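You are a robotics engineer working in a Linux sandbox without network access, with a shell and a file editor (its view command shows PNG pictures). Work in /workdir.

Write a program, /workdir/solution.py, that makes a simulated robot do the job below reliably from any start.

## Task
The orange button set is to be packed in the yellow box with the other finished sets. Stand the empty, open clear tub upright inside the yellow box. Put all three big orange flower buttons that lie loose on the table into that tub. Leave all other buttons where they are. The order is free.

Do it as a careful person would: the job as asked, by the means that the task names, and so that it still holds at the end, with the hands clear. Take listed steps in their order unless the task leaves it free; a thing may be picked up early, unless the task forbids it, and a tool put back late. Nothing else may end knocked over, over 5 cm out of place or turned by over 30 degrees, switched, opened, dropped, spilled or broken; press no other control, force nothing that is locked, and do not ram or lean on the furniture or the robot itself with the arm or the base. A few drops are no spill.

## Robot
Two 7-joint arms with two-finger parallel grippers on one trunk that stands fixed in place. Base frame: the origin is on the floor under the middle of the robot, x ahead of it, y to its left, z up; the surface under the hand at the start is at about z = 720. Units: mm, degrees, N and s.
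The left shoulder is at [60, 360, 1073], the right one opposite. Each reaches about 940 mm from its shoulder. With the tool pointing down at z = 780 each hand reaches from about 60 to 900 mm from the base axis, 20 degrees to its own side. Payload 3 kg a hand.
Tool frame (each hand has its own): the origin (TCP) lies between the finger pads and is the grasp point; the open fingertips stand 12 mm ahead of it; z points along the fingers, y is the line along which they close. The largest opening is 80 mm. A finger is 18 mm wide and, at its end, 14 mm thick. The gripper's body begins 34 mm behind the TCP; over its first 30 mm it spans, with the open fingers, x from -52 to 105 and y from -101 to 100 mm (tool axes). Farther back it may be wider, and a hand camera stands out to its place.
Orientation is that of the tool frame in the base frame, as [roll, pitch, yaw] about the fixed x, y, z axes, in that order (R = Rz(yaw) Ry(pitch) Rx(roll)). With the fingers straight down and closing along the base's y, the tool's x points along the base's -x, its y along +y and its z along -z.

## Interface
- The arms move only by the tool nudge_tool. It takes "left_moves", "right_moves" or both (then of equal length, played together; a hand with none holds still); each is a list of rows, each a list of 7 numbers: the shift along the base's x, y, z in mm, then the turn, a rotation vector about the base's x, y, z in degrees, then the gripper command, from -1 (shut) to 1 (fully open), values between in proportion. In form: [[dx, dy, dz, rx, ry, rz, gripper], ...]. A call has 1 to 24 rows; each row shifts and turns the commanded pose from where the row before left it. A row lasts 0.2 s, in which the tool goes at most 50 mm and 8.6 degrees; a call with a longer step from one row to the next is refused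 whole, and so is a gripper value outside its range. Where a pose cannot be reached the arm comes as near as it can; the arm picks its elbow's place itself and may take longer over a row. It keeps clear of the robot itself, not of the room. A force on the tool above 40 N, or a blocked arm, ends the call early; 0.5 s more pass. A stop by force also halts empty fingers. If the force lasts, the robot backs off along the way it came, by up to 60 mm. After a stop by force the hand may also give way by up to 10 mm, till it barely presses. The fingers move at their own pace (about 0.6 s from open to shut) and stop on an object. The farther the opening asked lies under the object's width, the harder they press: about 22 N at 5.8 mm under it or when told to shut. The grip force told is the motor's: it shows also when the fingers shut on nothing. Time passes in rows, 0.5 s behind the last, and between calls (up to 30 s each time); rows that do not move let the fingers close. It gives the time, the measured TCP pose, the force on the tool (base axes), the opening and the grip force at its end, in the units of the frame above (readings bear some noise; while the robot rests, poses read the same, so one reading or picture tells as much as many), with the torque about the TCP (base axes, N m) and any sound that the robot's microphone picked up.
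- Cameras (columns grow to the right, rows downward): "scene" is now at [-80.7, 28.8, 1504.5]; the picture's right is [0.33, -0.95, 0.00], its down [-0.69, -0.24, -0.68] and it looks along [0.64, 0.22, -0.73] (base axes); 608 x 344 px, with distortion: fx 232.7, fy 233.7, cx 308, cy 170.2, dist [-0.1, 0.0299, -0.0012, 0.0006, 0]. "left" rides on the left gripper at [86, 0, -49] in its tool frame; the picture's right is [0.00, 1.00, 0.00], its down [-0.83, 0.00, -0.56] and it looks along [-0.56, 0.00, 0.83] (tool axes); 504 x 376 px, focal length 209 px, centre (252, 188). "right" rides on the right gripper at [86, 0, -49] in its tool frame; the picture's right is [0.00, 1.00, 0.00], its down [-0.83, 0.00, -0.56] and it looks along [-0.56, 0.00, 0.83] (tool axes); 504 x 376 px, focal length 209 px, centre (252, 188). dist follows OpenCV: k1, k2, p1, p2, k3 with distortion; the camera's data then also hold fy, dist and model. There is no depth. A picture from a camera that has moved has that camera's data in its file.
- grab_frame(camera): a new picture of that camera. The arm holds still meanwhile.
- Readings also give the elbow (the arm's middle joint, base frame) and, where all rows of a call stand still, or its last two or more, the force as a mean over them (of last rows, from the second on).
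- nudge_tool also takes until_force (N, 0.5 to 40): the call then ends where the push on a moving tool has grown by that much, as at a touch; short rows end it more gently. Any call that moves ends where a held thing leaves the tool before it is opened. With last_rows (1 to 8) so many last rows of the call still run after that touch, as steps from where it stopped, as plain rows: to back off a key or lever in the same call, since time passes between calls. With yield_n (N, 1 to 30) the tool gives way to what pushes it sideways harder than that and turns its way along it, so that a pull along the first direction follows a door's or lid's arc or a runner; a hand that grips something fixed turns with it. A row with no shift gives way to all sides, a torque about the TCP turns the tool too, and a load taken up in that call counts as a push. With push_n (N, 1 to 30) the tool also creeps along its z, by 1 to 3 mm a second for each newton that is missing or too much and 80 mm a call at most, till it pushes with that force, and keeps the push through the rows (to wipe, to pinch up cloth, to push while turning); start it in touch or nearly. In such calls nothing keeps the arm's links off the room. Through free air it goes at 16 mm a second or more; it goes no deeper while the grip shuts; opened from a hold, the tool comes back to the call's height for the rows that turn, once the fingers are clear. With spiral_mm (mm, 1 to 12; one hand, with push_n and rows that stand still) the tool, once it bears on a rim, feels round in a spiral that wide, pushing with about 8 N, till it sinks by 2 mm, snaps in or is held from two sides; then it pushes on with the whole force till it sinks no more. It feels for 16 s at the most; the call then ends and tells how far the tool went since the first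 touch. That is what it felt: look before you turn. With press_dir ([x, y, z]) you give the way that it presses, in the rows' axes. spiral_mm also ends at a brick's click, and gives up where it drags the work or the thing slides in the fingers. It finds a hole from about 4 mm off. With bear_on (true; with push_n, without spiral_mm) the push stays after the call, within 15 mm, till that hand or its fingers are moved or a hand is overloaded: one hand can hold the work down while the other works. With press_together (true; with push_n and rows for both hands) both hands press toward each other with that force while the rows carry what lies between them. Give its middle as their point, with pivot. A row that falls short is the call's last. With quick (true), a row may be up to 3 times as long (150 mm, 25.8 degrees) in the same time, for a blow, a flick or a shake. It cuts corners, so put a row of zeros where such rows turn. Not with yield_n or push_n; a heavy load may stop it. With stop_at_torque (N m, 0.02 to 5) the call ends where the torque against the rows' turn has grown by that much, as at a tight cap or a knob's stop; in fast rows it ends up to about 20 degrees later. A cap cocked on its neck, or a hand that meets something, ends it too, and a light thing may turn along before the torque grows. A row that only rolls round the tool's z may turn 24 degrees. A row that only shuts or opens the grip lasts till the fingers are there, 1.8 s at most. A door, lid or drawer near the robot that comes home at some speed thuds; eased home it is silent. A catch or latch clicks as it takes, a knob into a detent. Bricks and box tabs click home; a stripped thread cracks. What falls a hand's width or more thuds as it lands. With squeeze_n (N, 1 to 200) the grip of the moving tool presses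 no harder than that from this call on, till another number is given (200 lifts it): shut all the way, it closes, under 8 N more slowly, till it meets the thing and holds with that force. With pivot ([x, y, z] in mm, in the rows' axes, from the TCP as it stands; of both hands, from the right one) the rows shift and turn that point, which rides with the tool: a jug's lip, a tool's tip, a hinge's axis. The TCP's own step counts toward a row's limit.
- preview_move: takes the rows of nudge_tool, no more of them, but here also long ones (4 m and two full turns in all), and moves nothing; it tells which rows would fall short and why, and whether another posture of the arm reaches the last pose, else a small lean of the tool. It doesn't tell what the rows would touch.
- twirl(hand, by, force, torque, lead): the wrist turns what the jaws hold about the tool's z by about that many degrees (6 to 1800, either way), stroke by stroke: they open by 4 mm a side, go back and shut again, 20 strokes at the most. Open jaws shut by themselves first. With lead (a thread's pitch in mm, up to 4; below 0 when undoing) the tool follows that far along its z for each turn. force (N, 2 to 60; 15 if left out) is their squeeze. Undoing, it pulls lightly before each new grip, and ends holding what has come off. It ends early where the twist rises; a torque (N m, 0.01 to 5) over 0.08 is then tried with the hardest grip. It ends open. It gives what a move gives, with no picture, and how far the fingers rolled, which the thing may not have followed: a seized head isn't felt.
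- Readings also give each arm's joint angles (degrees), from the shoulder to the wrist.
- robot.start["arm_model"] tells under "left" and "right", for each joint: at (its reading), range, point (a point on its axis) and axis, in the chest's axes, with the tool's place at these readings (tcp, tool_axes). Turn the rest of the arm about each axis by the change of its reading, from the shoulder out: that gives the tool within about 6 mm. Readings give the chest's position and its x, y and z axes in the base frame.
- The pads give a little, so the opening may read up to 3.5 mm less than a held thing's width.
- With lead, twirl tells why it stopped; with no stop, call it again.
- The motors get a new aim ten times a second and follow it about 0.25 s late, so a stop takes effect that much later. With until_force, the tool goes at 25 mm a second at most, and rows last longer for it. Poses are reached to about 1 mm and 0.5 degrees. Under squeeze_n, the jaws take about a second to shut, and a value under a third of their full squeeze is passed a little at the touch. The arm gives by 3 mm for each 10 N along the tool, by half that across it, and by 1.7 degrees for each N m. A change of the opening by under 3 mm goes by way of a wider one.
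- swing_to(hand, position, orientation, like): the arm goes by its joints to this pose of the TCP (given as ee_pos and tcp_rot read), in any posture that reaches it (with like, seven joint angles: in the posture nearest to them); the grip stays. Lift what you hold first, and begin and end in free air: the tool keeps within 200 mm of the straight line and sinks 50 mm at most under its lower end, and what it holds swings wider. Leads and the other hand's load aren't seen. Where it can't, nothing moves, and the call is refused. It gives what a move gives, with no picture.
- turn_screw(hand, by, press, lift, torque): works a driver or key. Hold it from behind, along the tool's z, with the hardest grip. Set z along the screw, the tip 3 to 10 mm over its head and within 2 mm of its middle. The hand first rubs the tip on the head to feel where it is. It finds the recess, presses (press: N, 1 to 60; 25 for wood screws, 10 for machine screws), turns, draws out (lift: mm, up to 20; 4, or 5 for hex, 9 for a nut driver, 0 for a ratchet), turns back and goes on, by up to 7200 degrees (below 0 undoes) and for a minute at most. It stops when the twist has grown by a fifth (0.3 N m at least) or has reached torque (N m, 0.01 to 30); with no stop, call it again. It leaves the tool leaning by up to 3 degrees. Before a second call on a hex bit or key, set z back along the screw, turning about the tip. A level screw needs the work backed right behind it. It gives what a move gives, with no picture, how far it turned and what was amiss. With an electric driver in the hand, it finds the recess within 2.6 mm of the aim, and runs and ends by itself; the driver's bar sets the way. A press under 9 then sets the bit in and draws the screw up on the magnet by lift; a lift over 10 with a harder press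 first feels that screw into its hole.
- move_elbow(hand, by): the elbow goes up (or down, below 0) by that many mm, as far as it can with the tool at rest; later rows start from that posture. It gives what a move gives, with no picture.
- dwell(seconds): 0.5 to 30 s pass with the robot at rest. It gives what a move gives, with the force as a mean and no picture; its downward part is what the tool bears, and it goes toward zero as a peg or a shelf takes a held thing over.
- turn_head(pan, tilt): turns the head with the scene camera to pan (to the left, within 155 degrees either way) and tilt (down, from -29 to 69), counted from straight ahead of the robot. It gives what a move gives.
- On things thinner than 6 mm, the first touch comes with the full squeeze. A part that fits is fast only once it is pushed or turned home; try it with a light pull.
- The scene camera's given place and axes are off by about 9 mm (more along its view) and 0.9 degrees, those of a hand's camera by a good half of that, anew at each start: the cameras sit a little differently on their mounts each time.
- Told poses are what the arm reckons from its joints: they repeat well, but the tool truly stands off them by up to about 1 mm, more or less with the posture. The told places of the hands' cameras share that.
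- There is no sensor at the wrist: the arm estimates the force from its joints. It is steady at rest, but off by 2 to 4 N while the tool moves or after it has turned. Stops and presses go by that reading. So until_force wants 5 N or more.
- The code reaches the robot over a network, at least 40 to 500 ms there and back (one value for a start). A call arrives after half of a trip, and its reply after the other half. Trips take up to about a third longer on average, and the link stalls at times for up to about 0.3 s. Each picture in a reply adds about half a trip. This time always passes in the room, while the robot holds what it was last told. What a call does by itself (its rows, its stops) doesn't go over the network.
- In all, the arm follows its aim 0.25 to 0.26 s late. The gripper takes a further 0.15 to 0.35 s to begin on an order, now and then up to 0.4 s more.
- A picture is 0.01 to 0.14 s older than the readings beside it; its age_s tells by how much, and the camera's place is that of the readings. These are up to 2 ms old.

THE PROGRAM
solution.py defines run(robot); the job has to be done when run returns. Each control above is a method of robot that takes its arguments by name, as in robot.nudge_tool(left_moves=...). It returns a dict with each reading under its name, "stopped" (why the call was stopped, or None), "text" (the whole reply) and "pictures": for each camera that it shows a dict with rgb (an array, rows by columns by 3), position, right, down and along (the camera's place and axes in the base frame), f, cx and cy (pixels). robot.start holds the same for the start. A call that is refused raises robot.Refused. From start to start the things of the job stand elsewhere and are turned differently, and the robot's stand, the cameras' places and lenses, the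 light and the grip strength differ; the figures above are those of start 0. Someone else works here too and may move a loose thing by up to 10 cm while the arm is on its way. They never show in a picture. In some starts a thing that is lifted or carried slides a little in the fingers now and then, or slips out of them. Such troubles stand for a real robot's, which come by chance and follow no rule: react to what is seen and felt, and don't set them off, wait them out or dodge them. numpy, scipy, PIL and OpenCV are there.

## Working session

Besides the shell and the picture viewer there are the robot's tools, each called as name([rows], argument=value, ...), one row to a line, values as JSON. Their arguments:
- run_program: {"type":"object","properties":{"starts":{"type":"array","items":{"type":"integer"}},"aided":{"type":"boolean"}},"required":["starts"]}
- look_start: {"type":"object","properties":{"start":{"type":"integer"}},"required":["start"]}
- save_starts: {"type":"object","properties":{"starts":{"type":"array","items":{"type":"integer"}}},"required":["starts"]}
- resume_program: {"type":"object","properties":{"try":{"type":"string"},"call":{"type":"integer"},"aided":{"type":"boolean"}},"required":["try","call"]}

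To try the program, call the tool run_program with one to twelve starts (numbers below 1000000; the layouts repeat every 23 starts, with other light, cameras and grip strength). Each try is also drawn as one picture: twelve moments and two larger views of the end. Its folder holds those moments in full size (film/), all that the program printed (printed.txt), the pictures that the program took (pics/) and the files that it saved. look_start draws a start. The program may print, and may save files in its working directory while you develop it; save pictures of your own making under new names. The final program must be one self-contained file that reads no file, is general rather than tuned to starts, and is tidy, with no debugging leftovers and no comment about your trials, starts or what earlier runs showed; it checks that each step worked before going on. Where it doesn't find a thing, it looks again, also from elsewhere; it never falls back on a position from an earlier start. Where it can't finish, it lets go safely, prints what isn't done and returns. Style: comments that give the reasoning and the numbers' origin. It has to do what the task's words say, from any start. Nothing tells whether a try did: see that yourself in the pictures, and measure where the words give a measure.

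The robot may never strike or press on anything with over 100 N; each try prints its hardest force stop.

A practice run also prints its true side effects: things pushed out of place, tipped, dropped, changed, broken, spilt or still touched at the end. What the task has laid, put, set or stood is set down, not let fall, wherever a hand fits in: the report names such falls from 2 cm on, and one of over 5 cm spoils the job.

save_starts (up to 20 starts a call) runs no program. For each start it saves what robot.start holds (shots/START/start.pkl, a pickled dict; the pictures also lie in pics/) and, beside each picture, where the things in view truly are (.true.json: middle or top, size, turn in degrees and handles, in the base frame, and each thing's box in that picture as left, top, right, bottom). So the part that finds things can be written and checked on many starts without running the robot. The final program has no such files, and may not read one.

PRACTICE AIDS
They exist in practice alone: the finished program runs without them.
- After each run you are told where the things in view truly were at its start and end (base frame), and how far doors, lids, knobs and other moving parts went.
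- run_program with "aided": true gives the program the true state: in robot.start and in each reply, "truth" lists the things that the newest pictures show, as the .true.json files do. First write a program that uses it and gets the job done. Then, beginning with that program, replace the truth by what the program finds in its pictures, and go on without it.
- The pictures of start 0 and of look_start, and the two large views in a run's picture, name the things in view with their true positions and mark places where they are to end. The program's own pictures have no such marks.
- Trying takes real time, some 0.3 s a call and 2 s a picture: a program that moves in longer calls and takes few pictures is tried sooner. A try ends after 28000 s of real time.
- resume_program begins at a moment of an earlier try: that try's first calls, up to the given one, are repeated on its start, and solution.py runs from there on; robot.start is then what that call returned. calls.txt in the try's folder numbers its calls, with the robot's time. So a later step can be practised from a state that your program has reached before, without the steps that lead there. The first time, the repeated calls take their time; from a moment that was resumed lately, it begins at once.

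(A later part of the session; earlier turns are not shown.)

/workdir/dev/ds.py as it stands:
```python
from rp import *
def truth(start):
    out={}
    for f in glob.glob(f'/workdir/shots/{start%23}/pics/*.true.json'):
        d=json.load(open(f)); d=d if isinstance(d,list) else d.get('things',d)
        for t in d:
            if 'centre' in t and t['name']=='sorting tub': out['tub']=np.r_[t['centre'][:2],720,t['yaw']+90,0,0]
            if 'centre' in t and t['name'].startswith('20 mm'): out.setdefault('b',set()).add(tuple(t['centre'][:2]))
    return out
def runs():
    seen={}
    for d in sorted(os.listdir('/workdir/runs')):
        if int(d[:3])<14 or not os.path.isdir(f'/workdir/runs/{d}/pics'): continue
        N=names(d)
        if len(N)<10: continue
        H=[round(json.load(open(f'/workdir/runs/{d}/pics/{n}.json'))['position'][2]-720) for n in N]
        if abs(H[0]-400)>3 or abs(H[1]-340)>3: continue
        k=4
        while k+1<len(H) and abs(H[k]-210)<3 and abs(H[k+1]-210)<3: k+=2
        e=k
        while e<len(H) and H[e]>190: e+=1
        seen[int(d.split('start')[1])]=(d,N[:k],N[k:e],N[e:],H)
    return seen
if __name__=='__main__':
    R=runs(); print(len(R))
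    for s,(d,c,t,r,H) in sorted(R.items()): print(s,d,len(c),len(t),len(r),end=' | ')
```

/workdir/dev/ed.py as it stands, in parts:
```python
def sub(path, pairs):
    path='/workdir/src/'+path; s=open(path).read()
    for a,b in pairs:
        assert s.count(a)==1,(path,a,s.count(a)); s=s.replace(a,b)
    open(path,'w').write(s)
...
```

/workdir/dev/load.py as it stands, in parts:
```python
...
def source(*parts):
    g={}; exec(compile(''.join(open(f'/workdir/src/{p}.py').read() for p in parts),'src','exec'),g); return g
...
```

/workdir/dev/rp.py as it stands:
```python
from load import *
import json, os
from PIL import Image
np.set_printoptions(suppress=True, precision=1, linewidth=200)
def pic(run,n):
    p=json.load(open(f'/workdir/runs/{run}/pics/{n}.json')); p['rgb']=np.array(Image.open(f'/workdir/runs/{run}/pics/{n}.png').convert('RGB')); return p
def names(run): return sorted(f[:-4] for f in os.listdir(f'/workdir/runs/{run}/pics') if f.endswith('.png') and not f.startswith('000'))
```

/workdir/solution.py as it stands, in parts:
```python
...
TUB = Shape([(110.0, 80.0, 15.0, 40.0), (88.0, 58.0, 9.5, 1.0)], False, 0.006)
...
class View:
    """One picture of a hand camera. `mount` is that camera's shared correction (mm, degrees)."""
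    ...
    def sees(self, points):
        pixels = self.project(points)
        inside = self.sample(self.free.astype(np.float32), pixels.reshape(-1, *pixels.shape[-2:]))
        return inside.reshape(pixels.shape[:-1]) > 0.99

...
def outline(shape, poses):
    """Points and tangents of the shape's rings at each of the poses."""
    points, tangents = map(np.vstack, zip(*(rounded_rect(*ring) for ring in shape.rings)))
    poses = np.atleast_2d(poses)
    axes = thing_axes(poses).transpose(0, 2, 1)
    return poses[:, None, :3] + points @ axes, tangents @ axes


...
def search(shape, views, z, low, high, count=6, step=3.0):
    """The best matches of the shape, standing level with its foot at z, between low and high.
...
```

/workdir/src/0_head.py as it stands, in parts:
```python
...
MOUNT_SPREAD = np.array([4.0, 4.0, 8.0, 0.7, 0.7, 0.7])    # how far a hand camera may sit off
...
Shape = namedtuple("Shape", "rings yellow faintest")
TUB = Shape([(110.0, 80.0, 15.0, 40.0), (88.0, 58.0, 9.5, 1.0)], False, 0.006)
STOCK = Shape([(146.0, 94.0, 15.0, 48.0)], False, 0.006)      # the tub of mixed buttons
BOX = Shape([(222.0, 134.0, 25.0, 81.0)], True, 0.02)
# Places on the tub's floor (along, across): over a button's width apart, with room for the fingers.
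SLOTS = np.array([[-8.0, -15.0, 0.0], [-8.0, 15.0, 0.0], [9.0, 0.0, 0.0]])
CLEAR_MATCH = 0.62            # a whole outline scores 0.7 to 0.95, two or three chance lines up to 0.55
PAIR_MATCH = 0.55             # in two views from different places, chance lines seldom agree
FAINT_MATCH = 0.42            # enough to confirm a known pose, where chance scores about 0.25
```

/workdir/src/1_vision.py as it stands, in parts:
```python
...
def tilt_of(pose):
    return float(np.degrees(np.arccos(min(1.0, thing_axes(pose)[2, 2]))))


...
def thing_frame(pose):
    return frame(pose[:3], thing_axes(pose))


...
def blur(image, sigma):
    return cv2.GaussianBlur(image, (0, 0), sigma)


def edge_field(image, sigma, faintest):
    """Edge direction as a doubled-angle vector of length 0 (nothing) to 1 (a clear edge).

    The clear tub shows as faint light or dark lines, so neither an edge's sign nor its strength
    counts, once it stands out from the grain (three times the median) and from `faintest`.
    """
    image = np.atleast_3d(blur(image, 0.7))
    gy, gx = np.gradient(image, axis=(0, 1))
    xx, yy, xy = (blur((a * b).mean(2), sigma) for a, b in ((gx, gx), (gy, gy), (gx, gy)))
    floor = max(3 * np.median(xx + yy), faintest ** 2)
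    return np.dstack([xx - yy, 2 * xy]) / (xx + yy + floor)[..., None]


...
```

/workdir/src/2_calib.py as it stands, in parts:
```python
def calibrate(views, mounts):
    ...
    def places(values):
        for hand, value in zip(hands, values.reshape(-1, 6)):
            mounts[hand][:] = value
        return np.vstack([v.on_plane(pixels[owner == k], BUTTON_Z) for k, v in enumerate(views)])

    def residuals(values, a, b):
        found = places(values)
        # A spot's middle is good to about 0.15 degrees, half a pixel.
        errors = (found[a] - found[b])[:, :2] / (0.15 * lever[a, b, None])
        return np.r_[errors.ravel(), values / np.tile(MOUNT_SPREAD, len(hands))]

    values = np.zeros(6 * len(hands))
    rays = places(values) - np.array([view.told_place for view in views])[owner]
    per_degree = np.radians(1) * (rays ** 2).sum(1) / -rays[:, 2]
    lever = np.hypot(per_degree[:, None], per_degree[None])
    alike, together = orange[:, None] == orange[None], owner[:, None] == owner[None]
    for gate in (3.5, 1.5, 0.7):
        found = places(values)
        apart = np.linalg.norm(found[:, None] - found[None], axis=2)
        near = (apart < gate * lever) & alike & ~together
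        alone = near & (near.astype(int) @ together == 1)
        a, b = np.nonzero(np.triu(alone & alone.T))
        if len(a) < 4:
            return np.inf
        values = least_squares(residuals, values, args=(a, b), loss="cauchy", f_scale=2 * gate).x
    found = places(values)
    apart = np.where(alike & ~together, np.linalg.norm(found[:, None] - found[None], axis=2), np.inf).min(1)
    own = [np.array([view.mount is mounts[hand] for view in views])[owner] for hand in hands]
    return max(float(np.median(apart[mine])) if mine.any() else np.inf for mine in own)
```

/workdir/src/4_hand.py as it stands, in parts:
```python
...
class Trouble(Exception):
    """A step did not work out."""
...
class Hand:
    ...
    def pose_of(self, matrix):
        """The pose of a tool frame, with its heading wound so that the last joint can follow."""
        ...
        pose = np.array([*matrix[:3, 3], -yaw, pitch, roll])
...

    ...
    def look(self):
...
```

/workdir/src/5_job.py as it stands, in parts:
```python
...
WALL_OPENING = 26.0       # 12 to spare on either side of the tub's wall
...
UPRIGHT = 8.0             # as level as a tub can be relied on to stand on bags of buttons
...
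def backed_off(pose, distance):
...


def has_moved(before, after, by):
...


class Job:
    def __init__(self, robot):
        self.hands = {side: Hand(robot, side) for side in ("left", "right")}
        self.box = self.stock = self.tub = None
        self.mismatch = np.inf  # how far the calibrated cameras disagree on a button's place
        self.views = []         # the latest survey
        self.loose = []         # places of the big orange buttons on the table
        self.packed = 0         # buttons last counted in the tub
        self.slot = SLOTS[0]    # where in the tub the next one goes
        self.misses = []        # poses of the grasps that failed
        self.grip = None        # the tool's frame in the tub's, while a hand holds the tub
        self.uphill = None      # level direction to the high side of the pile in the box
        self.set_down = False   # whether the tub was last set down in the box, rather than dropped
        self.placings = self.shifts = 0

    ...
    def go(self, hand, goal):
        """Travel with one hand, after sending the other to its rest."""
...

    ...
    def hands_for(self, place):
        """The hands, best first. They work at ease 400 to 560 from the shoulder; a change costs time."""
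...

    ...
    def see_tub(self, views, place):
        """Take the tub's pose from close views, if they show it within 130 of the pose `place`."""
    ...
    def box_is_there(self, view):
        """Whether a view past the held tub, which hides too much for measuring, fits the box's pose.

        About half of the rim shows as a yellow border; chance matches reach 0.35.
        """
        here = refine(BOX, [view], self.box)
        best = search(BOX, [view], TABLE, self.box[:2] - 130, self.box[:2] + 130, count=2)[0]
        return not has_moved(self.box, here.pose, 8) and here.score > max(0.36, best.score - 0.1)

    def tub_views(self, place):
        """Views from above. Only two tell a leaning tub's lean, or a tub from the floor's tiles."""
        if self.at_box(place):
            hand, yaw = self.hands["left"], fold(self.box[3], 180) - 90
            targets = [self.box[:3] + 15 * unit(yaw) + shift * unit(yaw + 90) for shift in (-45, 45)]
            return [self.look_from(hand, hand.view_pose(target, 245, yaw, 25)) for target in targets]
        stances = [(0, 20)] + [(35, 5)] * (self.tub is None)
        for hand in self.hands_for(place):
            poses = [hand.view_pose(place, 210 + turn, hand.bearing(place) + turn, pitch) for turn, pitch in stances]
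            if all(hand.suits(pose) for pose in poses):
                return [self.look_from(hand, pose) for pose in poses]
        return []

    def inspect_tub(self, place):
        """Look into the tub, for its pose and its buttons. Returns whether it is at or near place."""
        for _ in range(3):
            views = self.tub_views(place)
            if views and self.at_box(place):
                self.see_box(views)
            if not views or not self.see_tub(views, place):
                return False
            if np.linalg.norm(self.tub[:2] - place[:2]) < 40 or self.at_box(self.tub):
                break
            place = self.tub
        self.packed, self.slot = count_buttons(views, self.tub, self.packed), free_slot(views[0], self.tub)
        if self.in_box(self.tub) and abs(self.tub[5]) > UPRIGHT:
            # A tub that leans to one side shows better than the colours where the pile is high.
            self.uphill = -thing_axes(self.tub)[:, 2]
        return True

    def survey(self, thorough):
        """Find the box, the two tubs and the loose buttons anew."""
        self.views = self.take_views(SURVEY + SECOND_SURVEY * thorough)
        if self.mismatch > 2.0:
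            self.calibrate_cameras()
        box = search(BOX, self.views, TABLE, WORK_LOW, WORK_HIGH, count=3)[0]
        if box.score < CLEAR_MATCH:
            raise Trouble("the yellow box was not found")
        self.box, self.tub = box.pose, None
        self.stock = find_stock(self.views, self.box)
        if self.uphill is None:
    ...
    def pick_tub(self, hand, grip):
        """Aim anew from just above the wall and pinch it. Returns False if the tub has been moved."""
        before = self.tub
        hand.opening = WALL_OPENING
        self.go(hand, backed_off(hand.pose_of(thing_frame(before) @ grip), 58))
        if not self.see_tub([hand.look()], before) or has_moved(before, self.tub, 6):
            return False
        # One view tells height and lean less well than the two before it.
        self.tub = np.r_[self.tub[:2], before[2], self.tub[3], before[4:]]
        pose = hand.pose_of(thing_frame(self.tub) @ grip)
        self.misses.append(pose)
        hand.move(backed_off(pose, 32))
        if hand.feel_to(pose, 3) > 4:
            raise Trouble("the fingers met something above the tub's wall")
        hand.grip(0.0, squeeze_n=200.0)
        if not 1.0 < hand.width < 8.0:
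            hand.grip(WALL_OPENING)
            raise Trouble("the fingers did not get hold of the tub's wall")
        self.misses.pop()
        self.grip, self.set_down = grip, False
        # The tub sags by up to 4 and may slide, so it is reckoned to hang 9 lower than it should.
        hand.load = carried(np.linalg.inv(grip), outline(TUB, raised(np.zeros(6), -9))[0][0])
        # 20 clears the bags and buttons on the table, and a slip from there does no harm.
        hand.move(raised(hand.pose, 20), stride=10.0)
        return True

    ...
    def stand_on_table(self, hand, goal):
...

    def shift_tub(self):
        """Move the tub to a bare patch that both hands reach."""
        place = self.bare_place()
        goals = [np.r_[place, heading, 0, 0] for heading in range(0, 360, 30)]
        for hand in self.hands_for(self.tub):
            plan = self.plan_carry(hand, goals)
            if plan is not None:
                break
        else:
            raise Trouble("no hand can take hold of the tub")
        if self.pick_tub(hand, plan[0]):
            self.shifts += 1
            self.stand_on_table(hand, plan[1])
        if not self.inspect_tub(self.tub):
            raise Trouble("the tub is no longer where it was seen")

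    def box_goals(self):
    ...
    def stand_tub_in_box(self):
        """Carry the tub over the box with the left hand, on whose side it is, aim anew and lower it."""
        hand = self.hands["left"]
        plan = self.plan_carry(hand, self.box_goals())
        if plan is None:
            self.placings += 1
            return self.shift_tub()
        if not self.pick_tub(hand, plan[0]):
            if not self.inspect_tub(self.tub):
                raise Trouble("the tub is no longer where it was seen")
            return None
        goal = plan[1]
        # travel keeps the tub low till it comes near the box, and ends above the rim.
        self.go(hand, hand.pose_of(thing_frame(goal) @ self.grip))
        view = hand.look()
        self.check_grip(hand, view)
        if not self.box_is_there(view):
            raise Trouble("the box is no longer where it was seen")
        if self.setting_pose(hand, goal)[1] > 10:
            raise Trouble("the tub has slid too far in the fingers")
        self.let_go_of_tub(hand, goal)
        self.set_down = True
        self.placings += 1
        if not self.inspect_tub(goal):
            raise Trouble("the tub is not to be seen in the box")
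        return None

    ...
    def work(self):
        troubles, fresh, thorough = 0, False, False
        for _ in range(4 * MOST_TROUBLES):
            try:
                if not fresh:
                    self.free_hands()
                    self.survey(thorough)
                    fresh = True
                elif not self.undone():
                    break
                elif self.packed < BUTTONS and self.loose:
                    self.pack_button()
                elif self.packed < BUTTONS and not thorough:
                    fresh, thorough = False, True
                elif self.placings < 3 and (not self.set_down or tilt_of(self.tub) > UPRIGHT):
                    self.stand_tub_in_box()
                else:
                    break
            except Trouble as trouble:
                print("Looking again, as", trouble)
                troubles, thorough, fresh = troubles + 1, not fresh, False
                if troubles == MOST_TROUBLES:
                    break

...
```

```bash
cd /workdir/dev; rm -f ../src/2_old.py; cat ed.py build.sh; python3 - <<'E'
from ed import *
sub('0_head.py',[
("(88.0, 58.0, 9.5, 1.0)], False, 0.006)","(88.0, 58.0, 9.5, 1.0)], False, 0.005)"),
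("STOCK = Shape([(146.0, 94.0, 15.0, 48.0)], False, 0.006) ","STOCK = Shape([(146.0, 94.0, 15.0, 48.0)], False, 0.005) "),
("81.0)], True, 0.02)","81.0)], True, 0.016)"),
("CLEAR_MATCH = 0.62            # a whole outline scores 0.7 to 0.95, two or three chance lines up to 0.55","CLEAR_MATCH = 0.65            # a whole outline scores 0.7 to 0.95, two or three chance lines up to 0.6"),
("PAIR_MATCH = 0.55 ","PAIR_MATCH = 0.58 "),
("FAINT_MATCH = 0.42            # enough to confirm a known pose, where chance scores about 0.25","FAINT_MATCH = 0.45            # enough to confirm a known pose, where chance scores about 0.3"),
])
sub('1_vision.py',[
("""    counts, once it stands out from the grain (three times the median) and from `faintest`.
    \"\"\"
    image = np.atleast_3d(blur(image, 0.7))""","""    counts, once it stands out from the grain (twice the median) and from `faintest`. The lines are
    2 to 3 pixels wide, and so outlast the smoothing that takes out most of the grain.
    \"\"\"
    image = np.atleast_3d(blur(image, 1.15))"""),
("floor = max(3 * np.median","floor = max(2 * np.median"),
])
sub('2_calib.py',[
("""        if len(a) < 4:
            return np.inf
        values = least_squares(residuals, values, args=(a, b), loss="cauchy", f_scale=2 * gate).x
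    found = places(values)
""","""        if len(a) >= 4:
            values = least_squares(residuals, values, args=(a, b), loss="cauchy", f_scale=2 * gate).x
    found = places(values)
    # No camera sits that far off, so the spots were paired wrongly.
    if len(a) < 4 or np.abs(values / spread).max() > 3.5:
        return np.inf
"""),
("values / np.tile(MOUNT_SPREAD, len(hands))]","values / spread]"),
("    values = np.zeros(6 * len(hands))\n","    values, spread = np.zeros(6 * len(hands)), np.tile(MOUNT_SPREAD, len(hands))\n"),
])
sub('5_job.py',[
("        self.views = []         # the latest survey\n","        self.views = []         # the latest survey\n        self.thorough = False   # whether the survey looks from more sides\n"),
("About half of the rim shows as a yellow border; chance matches reach 0.35.","About half of the rim shows as a yellow border; chance matches reach 0.4."),
("here.score > max(0.36, best.score - 0.1)","here.score > max(0.4, best.score - 0.1)"),
("""        for hand in self.hands_for(place):
            poses = [""","""        # A thorough search tries the other hand first, whose camera may be the sharper one.
        for hand in self.hands_for(place)[::-1 if self.tub is None and self.thorough else 1]:
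            poses = ["""),
("""                break
            place = self.tub
        self.packed,""","""                break
            # At the picture's edge half an outline is easily matched by chance, so it counts as a hint only.
            place, self.tub = self.tub, None
        else:
            return False
        self.packed,"""),
("    def survey(self, thorough):","    def survey(self):"),
("SECOND_SURVEY * thorough","SECOND_SURVEY * self.thorough"),
("""pinch it. Returns False if the tub has been moved.\"\"\"
        before = self.tub
        hand.opening = WALL_OPENING
        self.go(hand, backed_off(hand.pose_of(thing_frame(before) @ grip), 58))
        if not self.see_tub([hand.look()], before) or has_moved(before, self.tub, 6):
            return False
        # One view tells height and lean less well than the two before it.
        self.tub = np.r_[self.tub[:2], before[2], self.tub[3], before[4:]]
""","""pinch it. Returns False if the tub's pose calls for a new plan.\"\"\"
        before, pose = self.tub, hand.pose_of(thing_frame(self.tub) @ grip)
        hand.opening = WALL_OPENING
        self.go(hand, backed_off(pose, 58))
        if not self.see_tub([hand.look()], before) or has_moved(before, self.tub, 25):
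            # Should the tub be there after all, the next plan comes at it from another side.
            self.misses.append(pose)
            if not self.inspect_tub(self.tub):
                raise Trouble("the tub is no longer where it was seen")
            return False
        # One view tells height and lean less well than the two before it, but place and heading better.
        self.tub = np.r_[self.tub[:2], before[2], self.tub[3], before[4:]]
        if has_moved(before, self.tub, 6):
            return False
"""),
("""            self.stand_on_table(hand, plan[1])
        if not self.inspect_tub(self.tub):
            raise Trouble("the tub is no longer where it was seen")
""","""            self.stand_on_table(hand, plan[1])
            if not self.inspect_tub(self.tub):
                raise Trouble("the tub is not to be seen where it was set down")
"""),
("""        if not self.pick_tub(hand, plan[0]):
            if not self.inspect_tub(self.tub):
                raise Trouble("the tub is no longer where it was seen")
            return None
""","""        if not self.pick_tub(hand, plan[0]):
            return None
"""),
("        troubles, fresh, thorough = 0, False, False","        troubles, fresh = 0, False"),
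("self.survey(thorough)","self.survey()"),
("""BUTTONS and not thorough:
                    fresh, thorough = False, True""","""BUTTONS and not self.thorough:
                    fresh, self.thorough = False, True"""),
("troubles, thorough, fresh = troubles + 1","troubles, self.thorough, fresh = troubles + 1"),
])
E
cd ..; grep -n "thorough\|placings" src/5_job.py; cd dev; python3 t_cal.py 2_calib; python3 t_cal2.py 2_calib
```

```text
def sub(path, pairs):
    path='/workdir/src/'+path; s=open(path).read()
    for a,b in pairs:
        assert s.count(a)==1,(path,a,s.count(a)); s=s.replace(a,b)
    open(path,'w').write(s)
def cut(path,a,b,new):
    path='/workdir/src/'+path; s=open(path).read(); i=s.index(a); j=s.index(b,i); open(path,'w').write(s[:i]+new+s[j:])
#!/bin/sh
cd /workdir; cat src/[0-5]_*.py "$@" > solution.py; python3 -m py_compile solution.py && wc -l solution.py
54:        self.thorough = False   # whether the survey looks from more sides
62:        self.placings = self.shifts = 0
192:        # A thorough search tries the other hand first, whose camera may be the sharper one.
193:        for hand in self.hands_for(place)[::-1 if self.tub is None and self.thorough else 1]:
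221:        self.views = self.take_views(SURVEY + SECOND_SURVEY * self.thorough)
516:            self.placings += 1
531:        self.placings += 1
579:                elif self.packed < BUTTONS and not self.thorough:
580:                    fresh, self.thorough = False, True
581:                elif self.placings < 3 and (not self.set_down or tilt_of(self.tub) > UPRIGHT):
587:                troubles, self.thorough, fresh = troubles + 1, not fresh, False
18 0.13 z 2.2 [ 8.6  1.5  5.3 -0.3 -0.2  0.2] [-4.9  1.9  0.9  0.   0.5  0.7] [0.4 0.2]
2305 0.24 z 2.4 [ 9.5  0.3 10.6 -0.3  0.1  0.8] [ 1.9  0.2  0.3  0.1 -0.2  0.2] [0.4 0.8]
2307 0.19 z 2.1 [ 2.3 -0.2  0.3  0.4  0.   0.3] [-8.4  1.1  2.5 -0.2 -0.  -0.4] [0.5 0.7]
[[0.25 1.23 0.53 0.48]
 [0.41 1.74 0.94 0.83]
 [0.57 2.37 1.35 1.21]]
rms [3.5  2.98 4.91 0.35 0.27 0.35 2.65 2.49 6.29 0.28 0.26 0.33]
1 0 n 324 err>3 0 err>6 0 unflagged(m<2) 0 false alarm 0 p50/p95 [0.1 0.5]
1.6 0 n 324 err>3 1 err>6 1 unflagged(m<2) 1 false alarm 6 p50/p95 [0.1 0.5]
1 1 n 324 err>3 10 err>6 7 unflagged(m<2) 4 false alarm 0 p50/p95 [0.2 1.3]
1.6 1 n 324 err>3 13 err>6 11 unflagged(m<2) 5 false alarm 10 p50/p95 [0.2 2.1]
```

```bash
cd /workdir/dev; python3 - <<'E'
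from ed import *
sub('5_job.py',[("elif self.placings < 3 and (not self.set_down or tilt_of(self.tub) > UPRIGHT):","elif not self.set_down or (tilt_of(self.tub) > UPRIGHT and self.placings < 3):")])
E
./build.sh src/9_dev.py
```

```text
1369 solution.py
```

run_program(starts=[4604,4622])

```text
start 4604: the program ran to its end; ended at 167 s after 90 calls; force stops 0; side effects: none; picture: runs/032_start4604/film.png
truly, at the start (base frame, mm): sorting tub middle [422.0, -212.0, 740.0], turned -72.0 degrees; yellow box top [671.0, 176.0, 722.0], turned -88.0 degrees; 20 mm spare flower button middle [744.0, -253.0, 722.0], turned 0.0 degrees; 20 mm spare flower button middle [435.0, 119.0, 722.0], turned -12.0 degrees; 20 mm spare flower button middle [449.0, -358.0, 722.0], turned -32.0 degrees; yellow box middle [671.0, 176.0, 761.0], turned -88.0 degrees; 12 mm button middle [606.0, 176.0, 724.0], turned -70.0 degrees; 12 mm button middle [616.0, 168.0, 724.0], turned -66.0 degrees; 12 mm button middle [629.0, 178.0, 729.0], turned -77.0 degrees; 12 mm button middle [606.0, 189.0, 724.0], turned -82.0 degrees; pink button bag middle [629.0, 173.0, 724.0], its own corners [[611.0, 219.0, 724.0], [580.0, 177.0, 727.0], [642.0, 131.0, 723.0], [673.0, 172.0, 723.0]], 100% lying open; grey button bag middle [641.0, 174.0, 727.0], its own corners [[653.0, 222.0, 724.0], [604.0, 206.0, 732.0], [627.0, 132.0, 727.0], [676.0, 148.0, 722.0]], 100% lying open; 12 mm button middle [614.0, 198.0, 724.0], turned -69.0 degrees; silver button bag middle [664.0, 164.0, 732.0], its own corners [[712.0, 154.0, 730.0], [695.0, 201.0, 743.0], [622.0, 176.0, 736.0], [639.0, 129.0, 724.0]], 100% lying open; empty zip bag middle [668.0, 31.0, 723.0], its own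 corners [[645.0, 75.0, 720.0], [619.0, 30.0, 721.0], [686.0, -9.0, 723.0], [713.0, 36.0, 723.0]], 100% lying open; orange button bag middle [661.0, 188.0, 728.0], its own corners [[709.0, 181.0, 722.0], [689.0, 229.0, 726.0], [619.0, 198.0, 734.0], [638.0, 151.0, 729.0]], 100% lying open
truly, at the end (base frame, mm): sorting tub middle [671.0, 188.0, 755.0], turned -88.0 degrees; yellow box top [671.0, 176.0, 722.0], turned -88.0 degrees; 20 mm spare flower button middle [681.0, 189.0, 739.0], turned 2.0 degrees; 20 mm spare flower button middle [663.0, 204.0, 738.0], turned -26.0 degrees; 20 mm spare flower button middle [665.0, 174.0, 738.0], turned 41.0 degrees; 15 mm domed button middle [635.0, -489.0, 727.0], turned -26.0 degrees; 15 mm button middle [648.0, -476.0, 730.0], turned 48.0 degrees; 15 mm flower button middle [669.0, -463.0, 733.0], turned -81.0 degrees; 15 mm flower button middle [681.0, -477.0, 731.0], turned -61.0 degrees; mixed button tub middle [693.0, -467.0, 745.0], turned -93.0 degrees; 15 mm button middle [681.0, -436.0, 730.0], turned 103.0 degrees; mixed button tub lid middle [697.0, -463.0, 723.0], turned -93.0 degrees; 18 mm spare button middle [530.0, -240.0, 722.0], turned -90.0 degrees; 12 mm button middle [614.0, 198.0, 724.0], turned -69.0 degrees; 12 mm button middle [633.0, 201.0, 727.0], turned -53.0 degrees; 12 mm button middle [606.0, 189.0, 724.0], turned -82.0 degrees
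Done.
t 166.5 pics 23

start 4622: the program ran to its end; ended at 215 s after 111 calls; force stops 0; side effects: none; picture: runs/032_start4622/film.png
truly, at the start (base frame, mm): sorting tub middle [379.0, -224.0, 740.0], turned -26.0 degrees; yellow box top [668.0, 154.0, 722.0], turned -87.0 degrees; 20 mm spare flower button middle [706.0, -206.0, 722.0], turned -131.0 degrees; 20 mm spare flower button middle [389.0, 169.0, 722.0], turned -173.0 degrees; 20 mm spare flower button middle [476.0, -105.0, 722.0], turned 75.0 degrees; yellow box middle [668.0, 154.0, 761.0], turned -87.0 degrees; silver button bag middle [661.0, 143.0, 732.0], its own corners [[710.0, 135.0, 731.0], [690.0, 181.0, 744.0], [619.0, 153.0, 736.0], [638.0, 107.0, 724.0]], 100% lying open; 12 mm domed button middle [659.0, 148.0, 732.0], turned -78.0 degrees; 12 mm domed button middle [669.0, 152.0, 732.0], turned -78.0 degrees; 12 mm domed button middle [657.0, 137.0, 729.0], turned -78.0 degrees; 12 mm button middle [637.0, 152.0, 729.0], turned -74.0 degrees; 12 mm button middle [626.0, 155.0, 729.0], turned -75.0 degrees; 18 mm spare button middle [480.0, -240.0, 722.0], turned -90.0 degrees; 12 mm domed button middle [679.0, 144.0, 731.0], turned -74.0 degrees; 12 mm button middle [634.0, 165.0, 729.0], turned -59.0 degrees; 12 mm domed button middle [668.0, 140.0, 729.0], turned -77.0 degrees
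truly, at the end (base frame, mm): sorting tub middle [668.0, 169.0, 754.0], turned 94.0 degrees; yellow box top [668.0, 154.0, 722.0], turned -87.0 degrees; 20 mm spare flower button middle [659.0, 165.0, 738.0], turned -66.0 degrees; 20 mm spare flower button middle [679.0, 151.0, 739.0], turned -180.0 degrees; 20 mm spare flower button middle [681.0, 185.0, 738.0], turned -101.0 degrees; 15 mm domed button middle [585.0, -489.0, 727.0], turned -26.0 degrees; 15 mm button middle [598.0, -476.0, 730.0], turned 48.0 degrees; 15 mm flower button middle [601.0, -434.0, 733.0], turned -57.0 degrees; 12.5 mm domed button middle [604.0, -454.0, 730.0], turned 135.0 degrees; 15 mm flower button middle [615.0, -474.0, 730.0], turned 102.0 degrees; 15 mm flower button middle [618.0, -463.0, 733.0], turned -81.0 degrees; 12.5 mm button middle [571.0, -384.0, 722.0], turned -70.0 degrees; 15 mm flower button middle [631.0, -477.0, 731.0], turned -61.0 degrees; mixed button tub middle [643.0, -467.0, 745.0], turned -93.0 degrees; 15 mm button middle [631.0, -436.0, 730.0], turned 103.0 degrees; 15 mm button middle [641.0, -448.0, 732.0], turned -117.0 degrees
Done.
t 214.5 pics 28
```

save_starts(starts=[5000,5001,5002,5003,5004,5005,5006,5007,5008,5009,5010,5011,5012,5013,5014,5015,5016,5017,5018,5019])

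```text
shots/5000: start.pkl, pics/000_scene.true.json, pics/000_right.true.json, pics/000_left.true.json
shots/5001: start.pkl, pics/000_scene.true.json, pics/000_right.true.json, pics/000_left.true.json
shots/5002: start.pkl, pics/000_scene.true.json, pics/000_right.true.json, pics/000_left.true.json
shots/5003: start.pkl, pics/000_scene.true.json, pics/000_right.true.json, pics/000_left.true.json
shots/5004: start.pkl, pics/000_scene.true.json, pics/000_right.true.json, pics/000_left.true.json
shots/5005: start.pkl, pics/000_scene.true.json, pics/000_right.true.json, pics/000_left.true.json
shots/5006: start.pkl, pics/000_scene.true.json, pics/000_right.true.json, pics/000_left.true.json
shots/5007: start.pkl, pics/000_scene.true.json, pics/000_right.true.json, pics/000_left.true.json
shots/5008: start.pkl, pics/000_scene.true.json, pics/000_right.true.json, pics/000_left.true.json
shots/5009: start.pkl, pics/000_scene.true.json, pics/000_right.true.json, pics/000_left.true.json
shots/5010: start.pkl, pics/000_scene.true.json, pics/000_right.true.json, pics/000_left.true.json
shots/5011: start.pkl, pics/000_scene.true.json, pics/000_right.true.json, pics/000_left.true.json
shots/5012: start.pkl, pics/000_scene.true.json, pics/000_right.true.json, pics/000_left.true.json
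shots/5013: start.pkl, pics/000_scene.true.json, pics/000_right.true.json, pics/000_left.true.json
shots/5014: start.pkl, pics/000_scene.true.json, pics/000_right.true.json, pics/000_left.true.json
shots/5015: start.pkl, pics/000_scene.true.json, pics/000_right.true.json, pics/000_left.true.json
shots/5016: start.pkl, pics/000_scene.true.json, pics/000_right.true.json, pics/000_left.true.json
shots/5017: start.pkl, pics/000_scene.true.json, pics/000_right.true.json, pics/000_left.true.json
shots/5018: start.pkl, pics/000_scene.true.json, pics/000_right.true.json, pics/000_left.true.json
shots/5019: start.pkl, pics/000_scene.true.json, pics/000_right.true.json, pics/000_left.true.json
```

save_starts(starts=[5020,5021,5022,5023,5024,5025,5026,5027,5028,5029,5030,5031,5032,5033,5034,5035,5036,5037,5038,5039])

```text
shots/5020: start.pkl, pics/000_scene.true.json, pics/000_right.true.json, pics/000_left.true.json
shots/5021: start.pkl, pics/000_scene.true.json, pics/000_right.true.json, pics/000_left.true.json
shots/5022: start.pkl, pics/000_scene.true.json, pics/000_right.true.json, pics/000_left.true.json
shots/5023: start.pkl, pics/000_scene.true.json, pics/000_right.true.json, pics/000_left.true.json
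shots/5024: start.pkl, pics/000_scene.true.json, pics/000_right.true.json, pics/000_left.true.json
shots/5025: start.pkl, pics/000_scene.true.json, pics/000_right.true.json, pics/000_left.true.json
shots/5026: start.pkl, pics/000_scene.true.json, pics/000_right.true.json, pics/000_left.true.json
shots/5027: start.pkl, pics/000_scene.true.json, pics/000_right.true.json, pics/000_left.true.json
shots/5028: start.pkl, pics/000_scene.true.json, pics/000_right.true.json, pics/000_left.true.json
shots/5029: start.pkl, pics/000_scene.true.json, pics/000_right.true.json, pics/000_left.true.json
shots/5030: start.pkl, pics/000_scene.true.json, pics/000_right.true.json, pics/000_left.true.json
shots/5031: start.pkl, pics/000_scene.true.json, pics/000_right.true.json, pics/000_left.true.json
shots/5032: start.pkl, pics/000_scene.true.json, pics/000_right.true.json, pics/000_left.true.json
shots/5033: start.pkl, pics/000_scene.true.json, pics/000_right.true.json, pics/000_left.true.json
shots/5034: start.pkl, pics/000_scene.true.json, pics/000_right.true.json, pics/000_left.true.json
shots/5035: start.pkl, pics/000_scene.true.json, pics/000_right.true.json, pics/000_left.true.json
shots/5036: start.pkl, pics/000_scene.true.json, pics/000_right.true.json, pics/000_left.true.json
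shots/5037: start.pkl, pics/000_scene.true.json, pics/000_right.true.json, pics/000_left.true.json
shots/5038: start.pkl, pics/000_scene.true.json, pics/000_right.true.json, pics/000_left.true.json
shots/5039: start.pkl, pics/000_scene.true.json, pics/000_right.true.json, pics/000_left.true.json
```

save_starts(starts=[5040,5041,5042,5043,5044,5045,5046,5047,5048,5049,5050,5051,5052,5053,5054,5055,5056,5057,5058,5059])

```text
shots/5040: start.pkl, pics/000_scene.true.json, pics/000_right.true.json, pics/000_left.true.json
shots/5041: start.pkl, pics/000_scene.true.json, pics/000_right.true.json, pics/000_left.true.json
shots/5042: start.pkl, pics/000_scene.true.json, pics/000_right.true.json, pics/000_left.true.json
shots/5043: start.pkl, pics/000_scene.true.json, pics/000_right.true.json, pics/000_left.true.json
shots/5044: start.pkl, pics/000_scene.true.json, pics/000_right.true.json, pics/000_left.true.json
shots/5045: start.pkl, pics/000_scene.true.json, pics/000_right.true.json, pics/000_left.true.json
shots/5046: start.pkl, pics/000_scene.true.json, pics/000_right.true.json, pics/000_left.true.json
shots/5047: start.pkl, pics/000_scene.true.json, pics/000_right.true.json, pics/000_left.true.json
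shots/5048: start.pkl, pics/000_scene.true.json, pics/000_right.true.json, pics/000_left.true.json
shots/5049: start.pkl, pics/000_scene.true.json, pics/000_right.true.json, pics/000_left.true.json
shots/5050: start.pkl, pics/000_scene.true.json, pics/000_right.true.json, pics/000_left.true.json
shots/5051: start.pkl, pics/000_scene.true.json, pics/000_right.true.json, pics/000_left.true.json
shots/5052: start.pkl, pics/000_scene.true.json, pics/000_right.true.json, pics/000_left.true.json
shots/5053: start.pkl, pics/000_scene.true.json, pics/000_right.true.json, pics/000_left.true.json
shots/5054: start.pkl, pics/000_scene.true.json, pics/000_right.true.json, pics/000_left.true.json
shots/5055: start.pkl, pics/000_scene.true.json, pics/000_right.true.json, pics/000_left.true.json
shots/5056: start.pkl, pics/000_scene.true.json, pics/000_right.true.json, pics/000_left.true.json
shots/5057: start.pkl, pics/000_scene.true.json, pics/000_right.true.json, pics/000_left.true.json
shots/5058: start.pkl, pics/000_scene.true.json, pics/000_right.true.json, pics/000_left.true.json
shots/5059: start.pkl, pics/000_scene.true.json, pics/000_right.true.json, pics/000_left.true.json
```

save_starts(starts=[5060,5061,5062,5063,5064,5065,5066,5067,5068,5069,5070,5071,5072,5073,5074,5075,5076,5077,5078,5079])

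```text
shots/5060: start.pkl, pics/000_scene.true.json, pics/000_right.true.json, pics/000_left.true.json
shots/5061: start.pkl, pics/000_scene.true.json, pics/000_right.true.json, pics/000_left.true.json
shots/5062: start.pkl, pics/000_scene.true.json, pics/000_right.true.json, pics/000_left.true.json
shots/5063: start.pkl, pics/000_scene.true.json, pics/000_right.true.json, pics/000_left.true.json
shots/5064: start.pkl, pics/000_scene.true.json, pics/000_right.true.json, pics/000_left.true.json
shots/5065: start.pkl, pics/000_scene.true.json, pics/000_right.true.json, pics/000_left.true.json
shots/5066: start.pkl, pics/000_scene.true.json, pics/000_right.true.json, pics/000_left.true.json
shots/5067: start.pkl, pics/000_scene.true.json, pics/000_right.true.json, pics/000_left.true.json
shots/5068: start.pkl, pics/000_scene.true.json, pics/000_right.true.json, pics/000_left.true.json
shots/5069: start.pkl, pics/000_scene.true.json, pics/000_right.true.json, pics/000_left.true.json
shots/5070: start.pkl, pics/000_scene.true.json, pics/000_right.true.json, pics/000_left.true.json
shots/5071: start.pkl, pics/000_scene.true.json, pics/000_right.true.json, pics/000_left.true.json
shots/5072: start.pkl, pics/000_scene.true.json, pics/000_right.true.json, pics/000_left.true.json
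shots/5073: start.pkl, pics/000_scene.true.json, pics/000_right.true.json, pics/000_left.true.json
shots/5074: start.pkl, pics/000_scene.true.json, pics/000_right.true.json, pics/000_left.true.json
shots/5075: start.pkl, pics/000_scene.true.json, pics/000_right.true.json, pics/000_left.true.json
shots/5076: start.pkl, pics/000_scene.true.json, pics/000_right.true.json, pics/000_left.true.json
shots/5077: start.pkl, pics/000_scene.true.json, pics/000_right.true.json, pics/000_left.true.json
shots/5078: start.pkl, pics/000_scene.true.json, pics/000_right.true.json, pics/000_left.true.json
shots/5079: start.pkl, pics/000_scene.true.json, pics/000_right.true.json, pics/000_left.true.json
```

save_starts(starts=[5080,5081,5082,5083,5084,5085,5086,5087,5088,5089,5090,5091,5092,5093,5094,5095,5096,5097,5098,5099])

```text
shots/5080: start.pkl, pics/000_scene.true.json, pics/000_right.true.json, pics/000_left.true.json
shots/5081: start.pkl, pics/000_scene.true.json, pics/000_right.true.json, pics/000_left.true.json
shots/5082: start.pkl, pics/000_scene.true.json, pics/000_right.true.json, pics/000_left.true.json
shots/5083: start.pkl, pics/000_scene.true.json, pics/000_right.true.json, pics/000_left.true.json
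shots/5084: start.pkl, pics/000_scene.true.json, pics/000_right.true.json, pics/000_left.true.json
shots/5085: start.pkl, pics/000_scene.true.json, pics/000_right.true.json, pics/000_left.true.json
shots/5086: start.pkl, pics/000_scene.true.json, pics/000_right.true.json, pics/000_left.true.json
shots/5087: start.pkl, pics/000_scene.true.json, pics/000_right.true.json, pics/000_left.true.json
shots/5088: start.pkl, pics/000_scene.true.json, pics/000_right.true.json, pics/000_left.true.json
shots/5089: start.pkl, pics/000_scene.true.json, pics/000_right.true.json, pics/000_left.true.json
shots/5090: start.pkl, pics/000_scene.true.json, pics/000_right.true.json, pics/000_left.true.json
shots/5091: start.pkl, pics/000_scene.true.json, pics/000_right.true.json, pics/000_left.true.json
shots/5092: start.pkl, pics/000_scene.true.json, pics/000_right.true.json, pics/000_left.true.json
shots/5093: start.pkl, pics/000_scene.true.json, pics/000_right.true.json, pics/000_left.true.json
shots/5094: start.pkl, pics/000_scene.true.json, pics/000_right.true.json, pics/000_left.true.json
shots/5095: start.pkl, pics/000_scene.true.json, pics/000_right.true.json, pics/000_left.true.json
shots/5096: start.pkl, pics/000_scene.true.json, pics/000_right.true.json, pics/000_left.true.json
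shots/5097: start.pkl, pics/000_scene.true.json, pics/000_right.true.json, pics/000_left.true.json
shots/5098: start.pkl, pics/000_scene.true.json, pics/000_right.true.json, pics/000_left.true.json
shots/5099: start.pkl, pics/000_scene.true.json, pics/000_right.true.json, pics/000_left.true.json
```

```bash
cd /workdir/dev; cp ../solution.py ../backup/v032dev.py; cat > t_shots.py <<'E'
from ds import *
from multiprocessing import Pool
g=source('0_head','1_vision','2_calib','3_outline','4_hand','5_job'); globals().update(g)
def one(a):
    s,folder=a; T=truth(s)['tub']; out=[]
    for side in('left','right'):
        p=json.load(open(f'{folder}/000_{side}.json')); p['rgb']=np.array(Image.open(f'{folder}/000_{side}.png').convert('RGB')); v=View(p,np.zeros(6),80)
        gy,gx=np.gradient(blur(v.rgb,.7),axis=(0,1)); e=(gx*gx+gy*gy).mean(2); noise=np.sqrt(np.median(e))
        gy,gx=np.gradient(blur(v.rgb,2.5),axis=(0,1)); e2=(gx*gx+gy*gy).mean(2); m=e2>np.percentile(e2,99); sharp=np.sqrt(e[m].mean()/e2[m].mean())
        vis=v.sees(outline(TUB,T)[0][0]).mean(); sc=np.nan
        if vis>.8: sc=search(TUB,[v],720,T[:2]-25,T[:2]+25,count=2)[0].score
        raw=p['rgb'][v.free].astype(float); out.append((s,side,noise*1000,sharp,sc,np.median(raw),np.mean(raw.min(1)>250),*(np.median(raw,0)/np.median(raw))[[0,2]]))
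    return out
if __name__=='__main__':
    I=[(s,f'/workdir/shots/{s}/pics') for s in range(5000,5100)]+[(4622,'/workdir/runs/031_start4622/pics')]
    R=sum(Pool(2).map(one,I),[]); A=np.array([r[2:] for r in R]); np.set_printoptions(precision=2)
    print('noise sharp score level clipped r b'); print(np.nanpercentile(A,[0,5,50,95,100],axis=0))
    for name,key in(('score',lambda r:np.nan_to_num(r[4],nan=9)),('noise/sharp',lambda r:-r[2]/r[3]**2),('clip',lambda r:-r[6]),('dark',lambda r:r[5]),('cast',lambda r:-abs(r[7]-r[8]))):
        print(name)
        for r in sorted(R,key=key)[:6 if name in('score','noise/sharp') else 3]: print(' ',r[0],r[0]%23,r[1],np.array(r[2:]))
    print([np.array(r[2:]) for r in R if r[0]==4622])
E
python3 t_shots.py
```

```text
noise sharp score level clipped r b
[[  3.63   1.73   0.63  78.     0.     0.88   0.87]
 [  4.03   1.81   0.66 138.05   0.     0.93   0.94]
 [  5.97   2.07   0.8  170.5    0.     0.97   1.02]
 [  8.92   2.31   0.87 201.95   0.03   1.04   1.08]
 [ 11.34   2.48   0.91 243.     0.27   1.17   1.13]]
score
  5069 9 left [  4.64   2.14   0.63 164.     0.     0.93   1.03]
  5090 7 left [  7.45   2.15   0.65 169.     0.     0.93   1.11]
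  5018 4 left [  5.53   2.02   0.66 186.     0.     0.94   1.08]
  5092 9 left [  4.95   2.     0.67 166.     0.     0.99   1.  ]
  5000 9 left [  6.14   2.04   0.67 182.     0.     0.97   1.01]
  5011 20 left [  5.66   2.02   0.68 178.     0.     0.97   1.02]
noise/sharp
  5045 8 left [  9.24   1.83    nan 168.     0.     0.96   1.02]
  5021 7 left [ 11.34   2.04    nan 138.     0.     0.96   1.05]
  4622 22 right [  8.2    1.76    nan 183.     0.     0.97   1.02]
  5039 2 right [  8.05   1.76    nan 182.     0.     0.92   1.08]
  5073 13 right [ 10.95   2.06    nan 128.     0.02   0.88   1.05]
  5013 22 left [  9.87   1.96    nan 144.     0.     0.99   0.99]
clip
  5040 3 right [  5.01   2.19    nan 243.     0.27   0.95   1.  ]
  5008 17 left [  6.41   2.04    nan 184.     0.15   0.99   0.98]
  5056 19 left [  5.69   2.1     nan 235.     0.11   0.95   1.07]
dark
  5048 11 left [ 9.57  2.34   nan 78.    0.    0.91  1.  ]
  5035 21 left [  4.07   2.16    nan 108.     0.     0.94   1.01]
  5022 8 left [  5.76   2.02    nan 113.     0.     1.03   0.93]
cast
  5052 15 left [  8.45   1.88    nan 162.     0.     1.17   0.91]
  5039 2 left [  6.19   2.      nan 180.     0.     0.93   1.13]
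  5099 16 right [  6.1    2.18   0.84 154.     0.     0.92   1.12]
[array([  8.62,   2.07,    nan, 183.  ,   0.  ,   0.98,   1.01]), array([  8.2 ,   1.76,    nan, 183.  ,   0.  ,   0.97,   1.02])]
```

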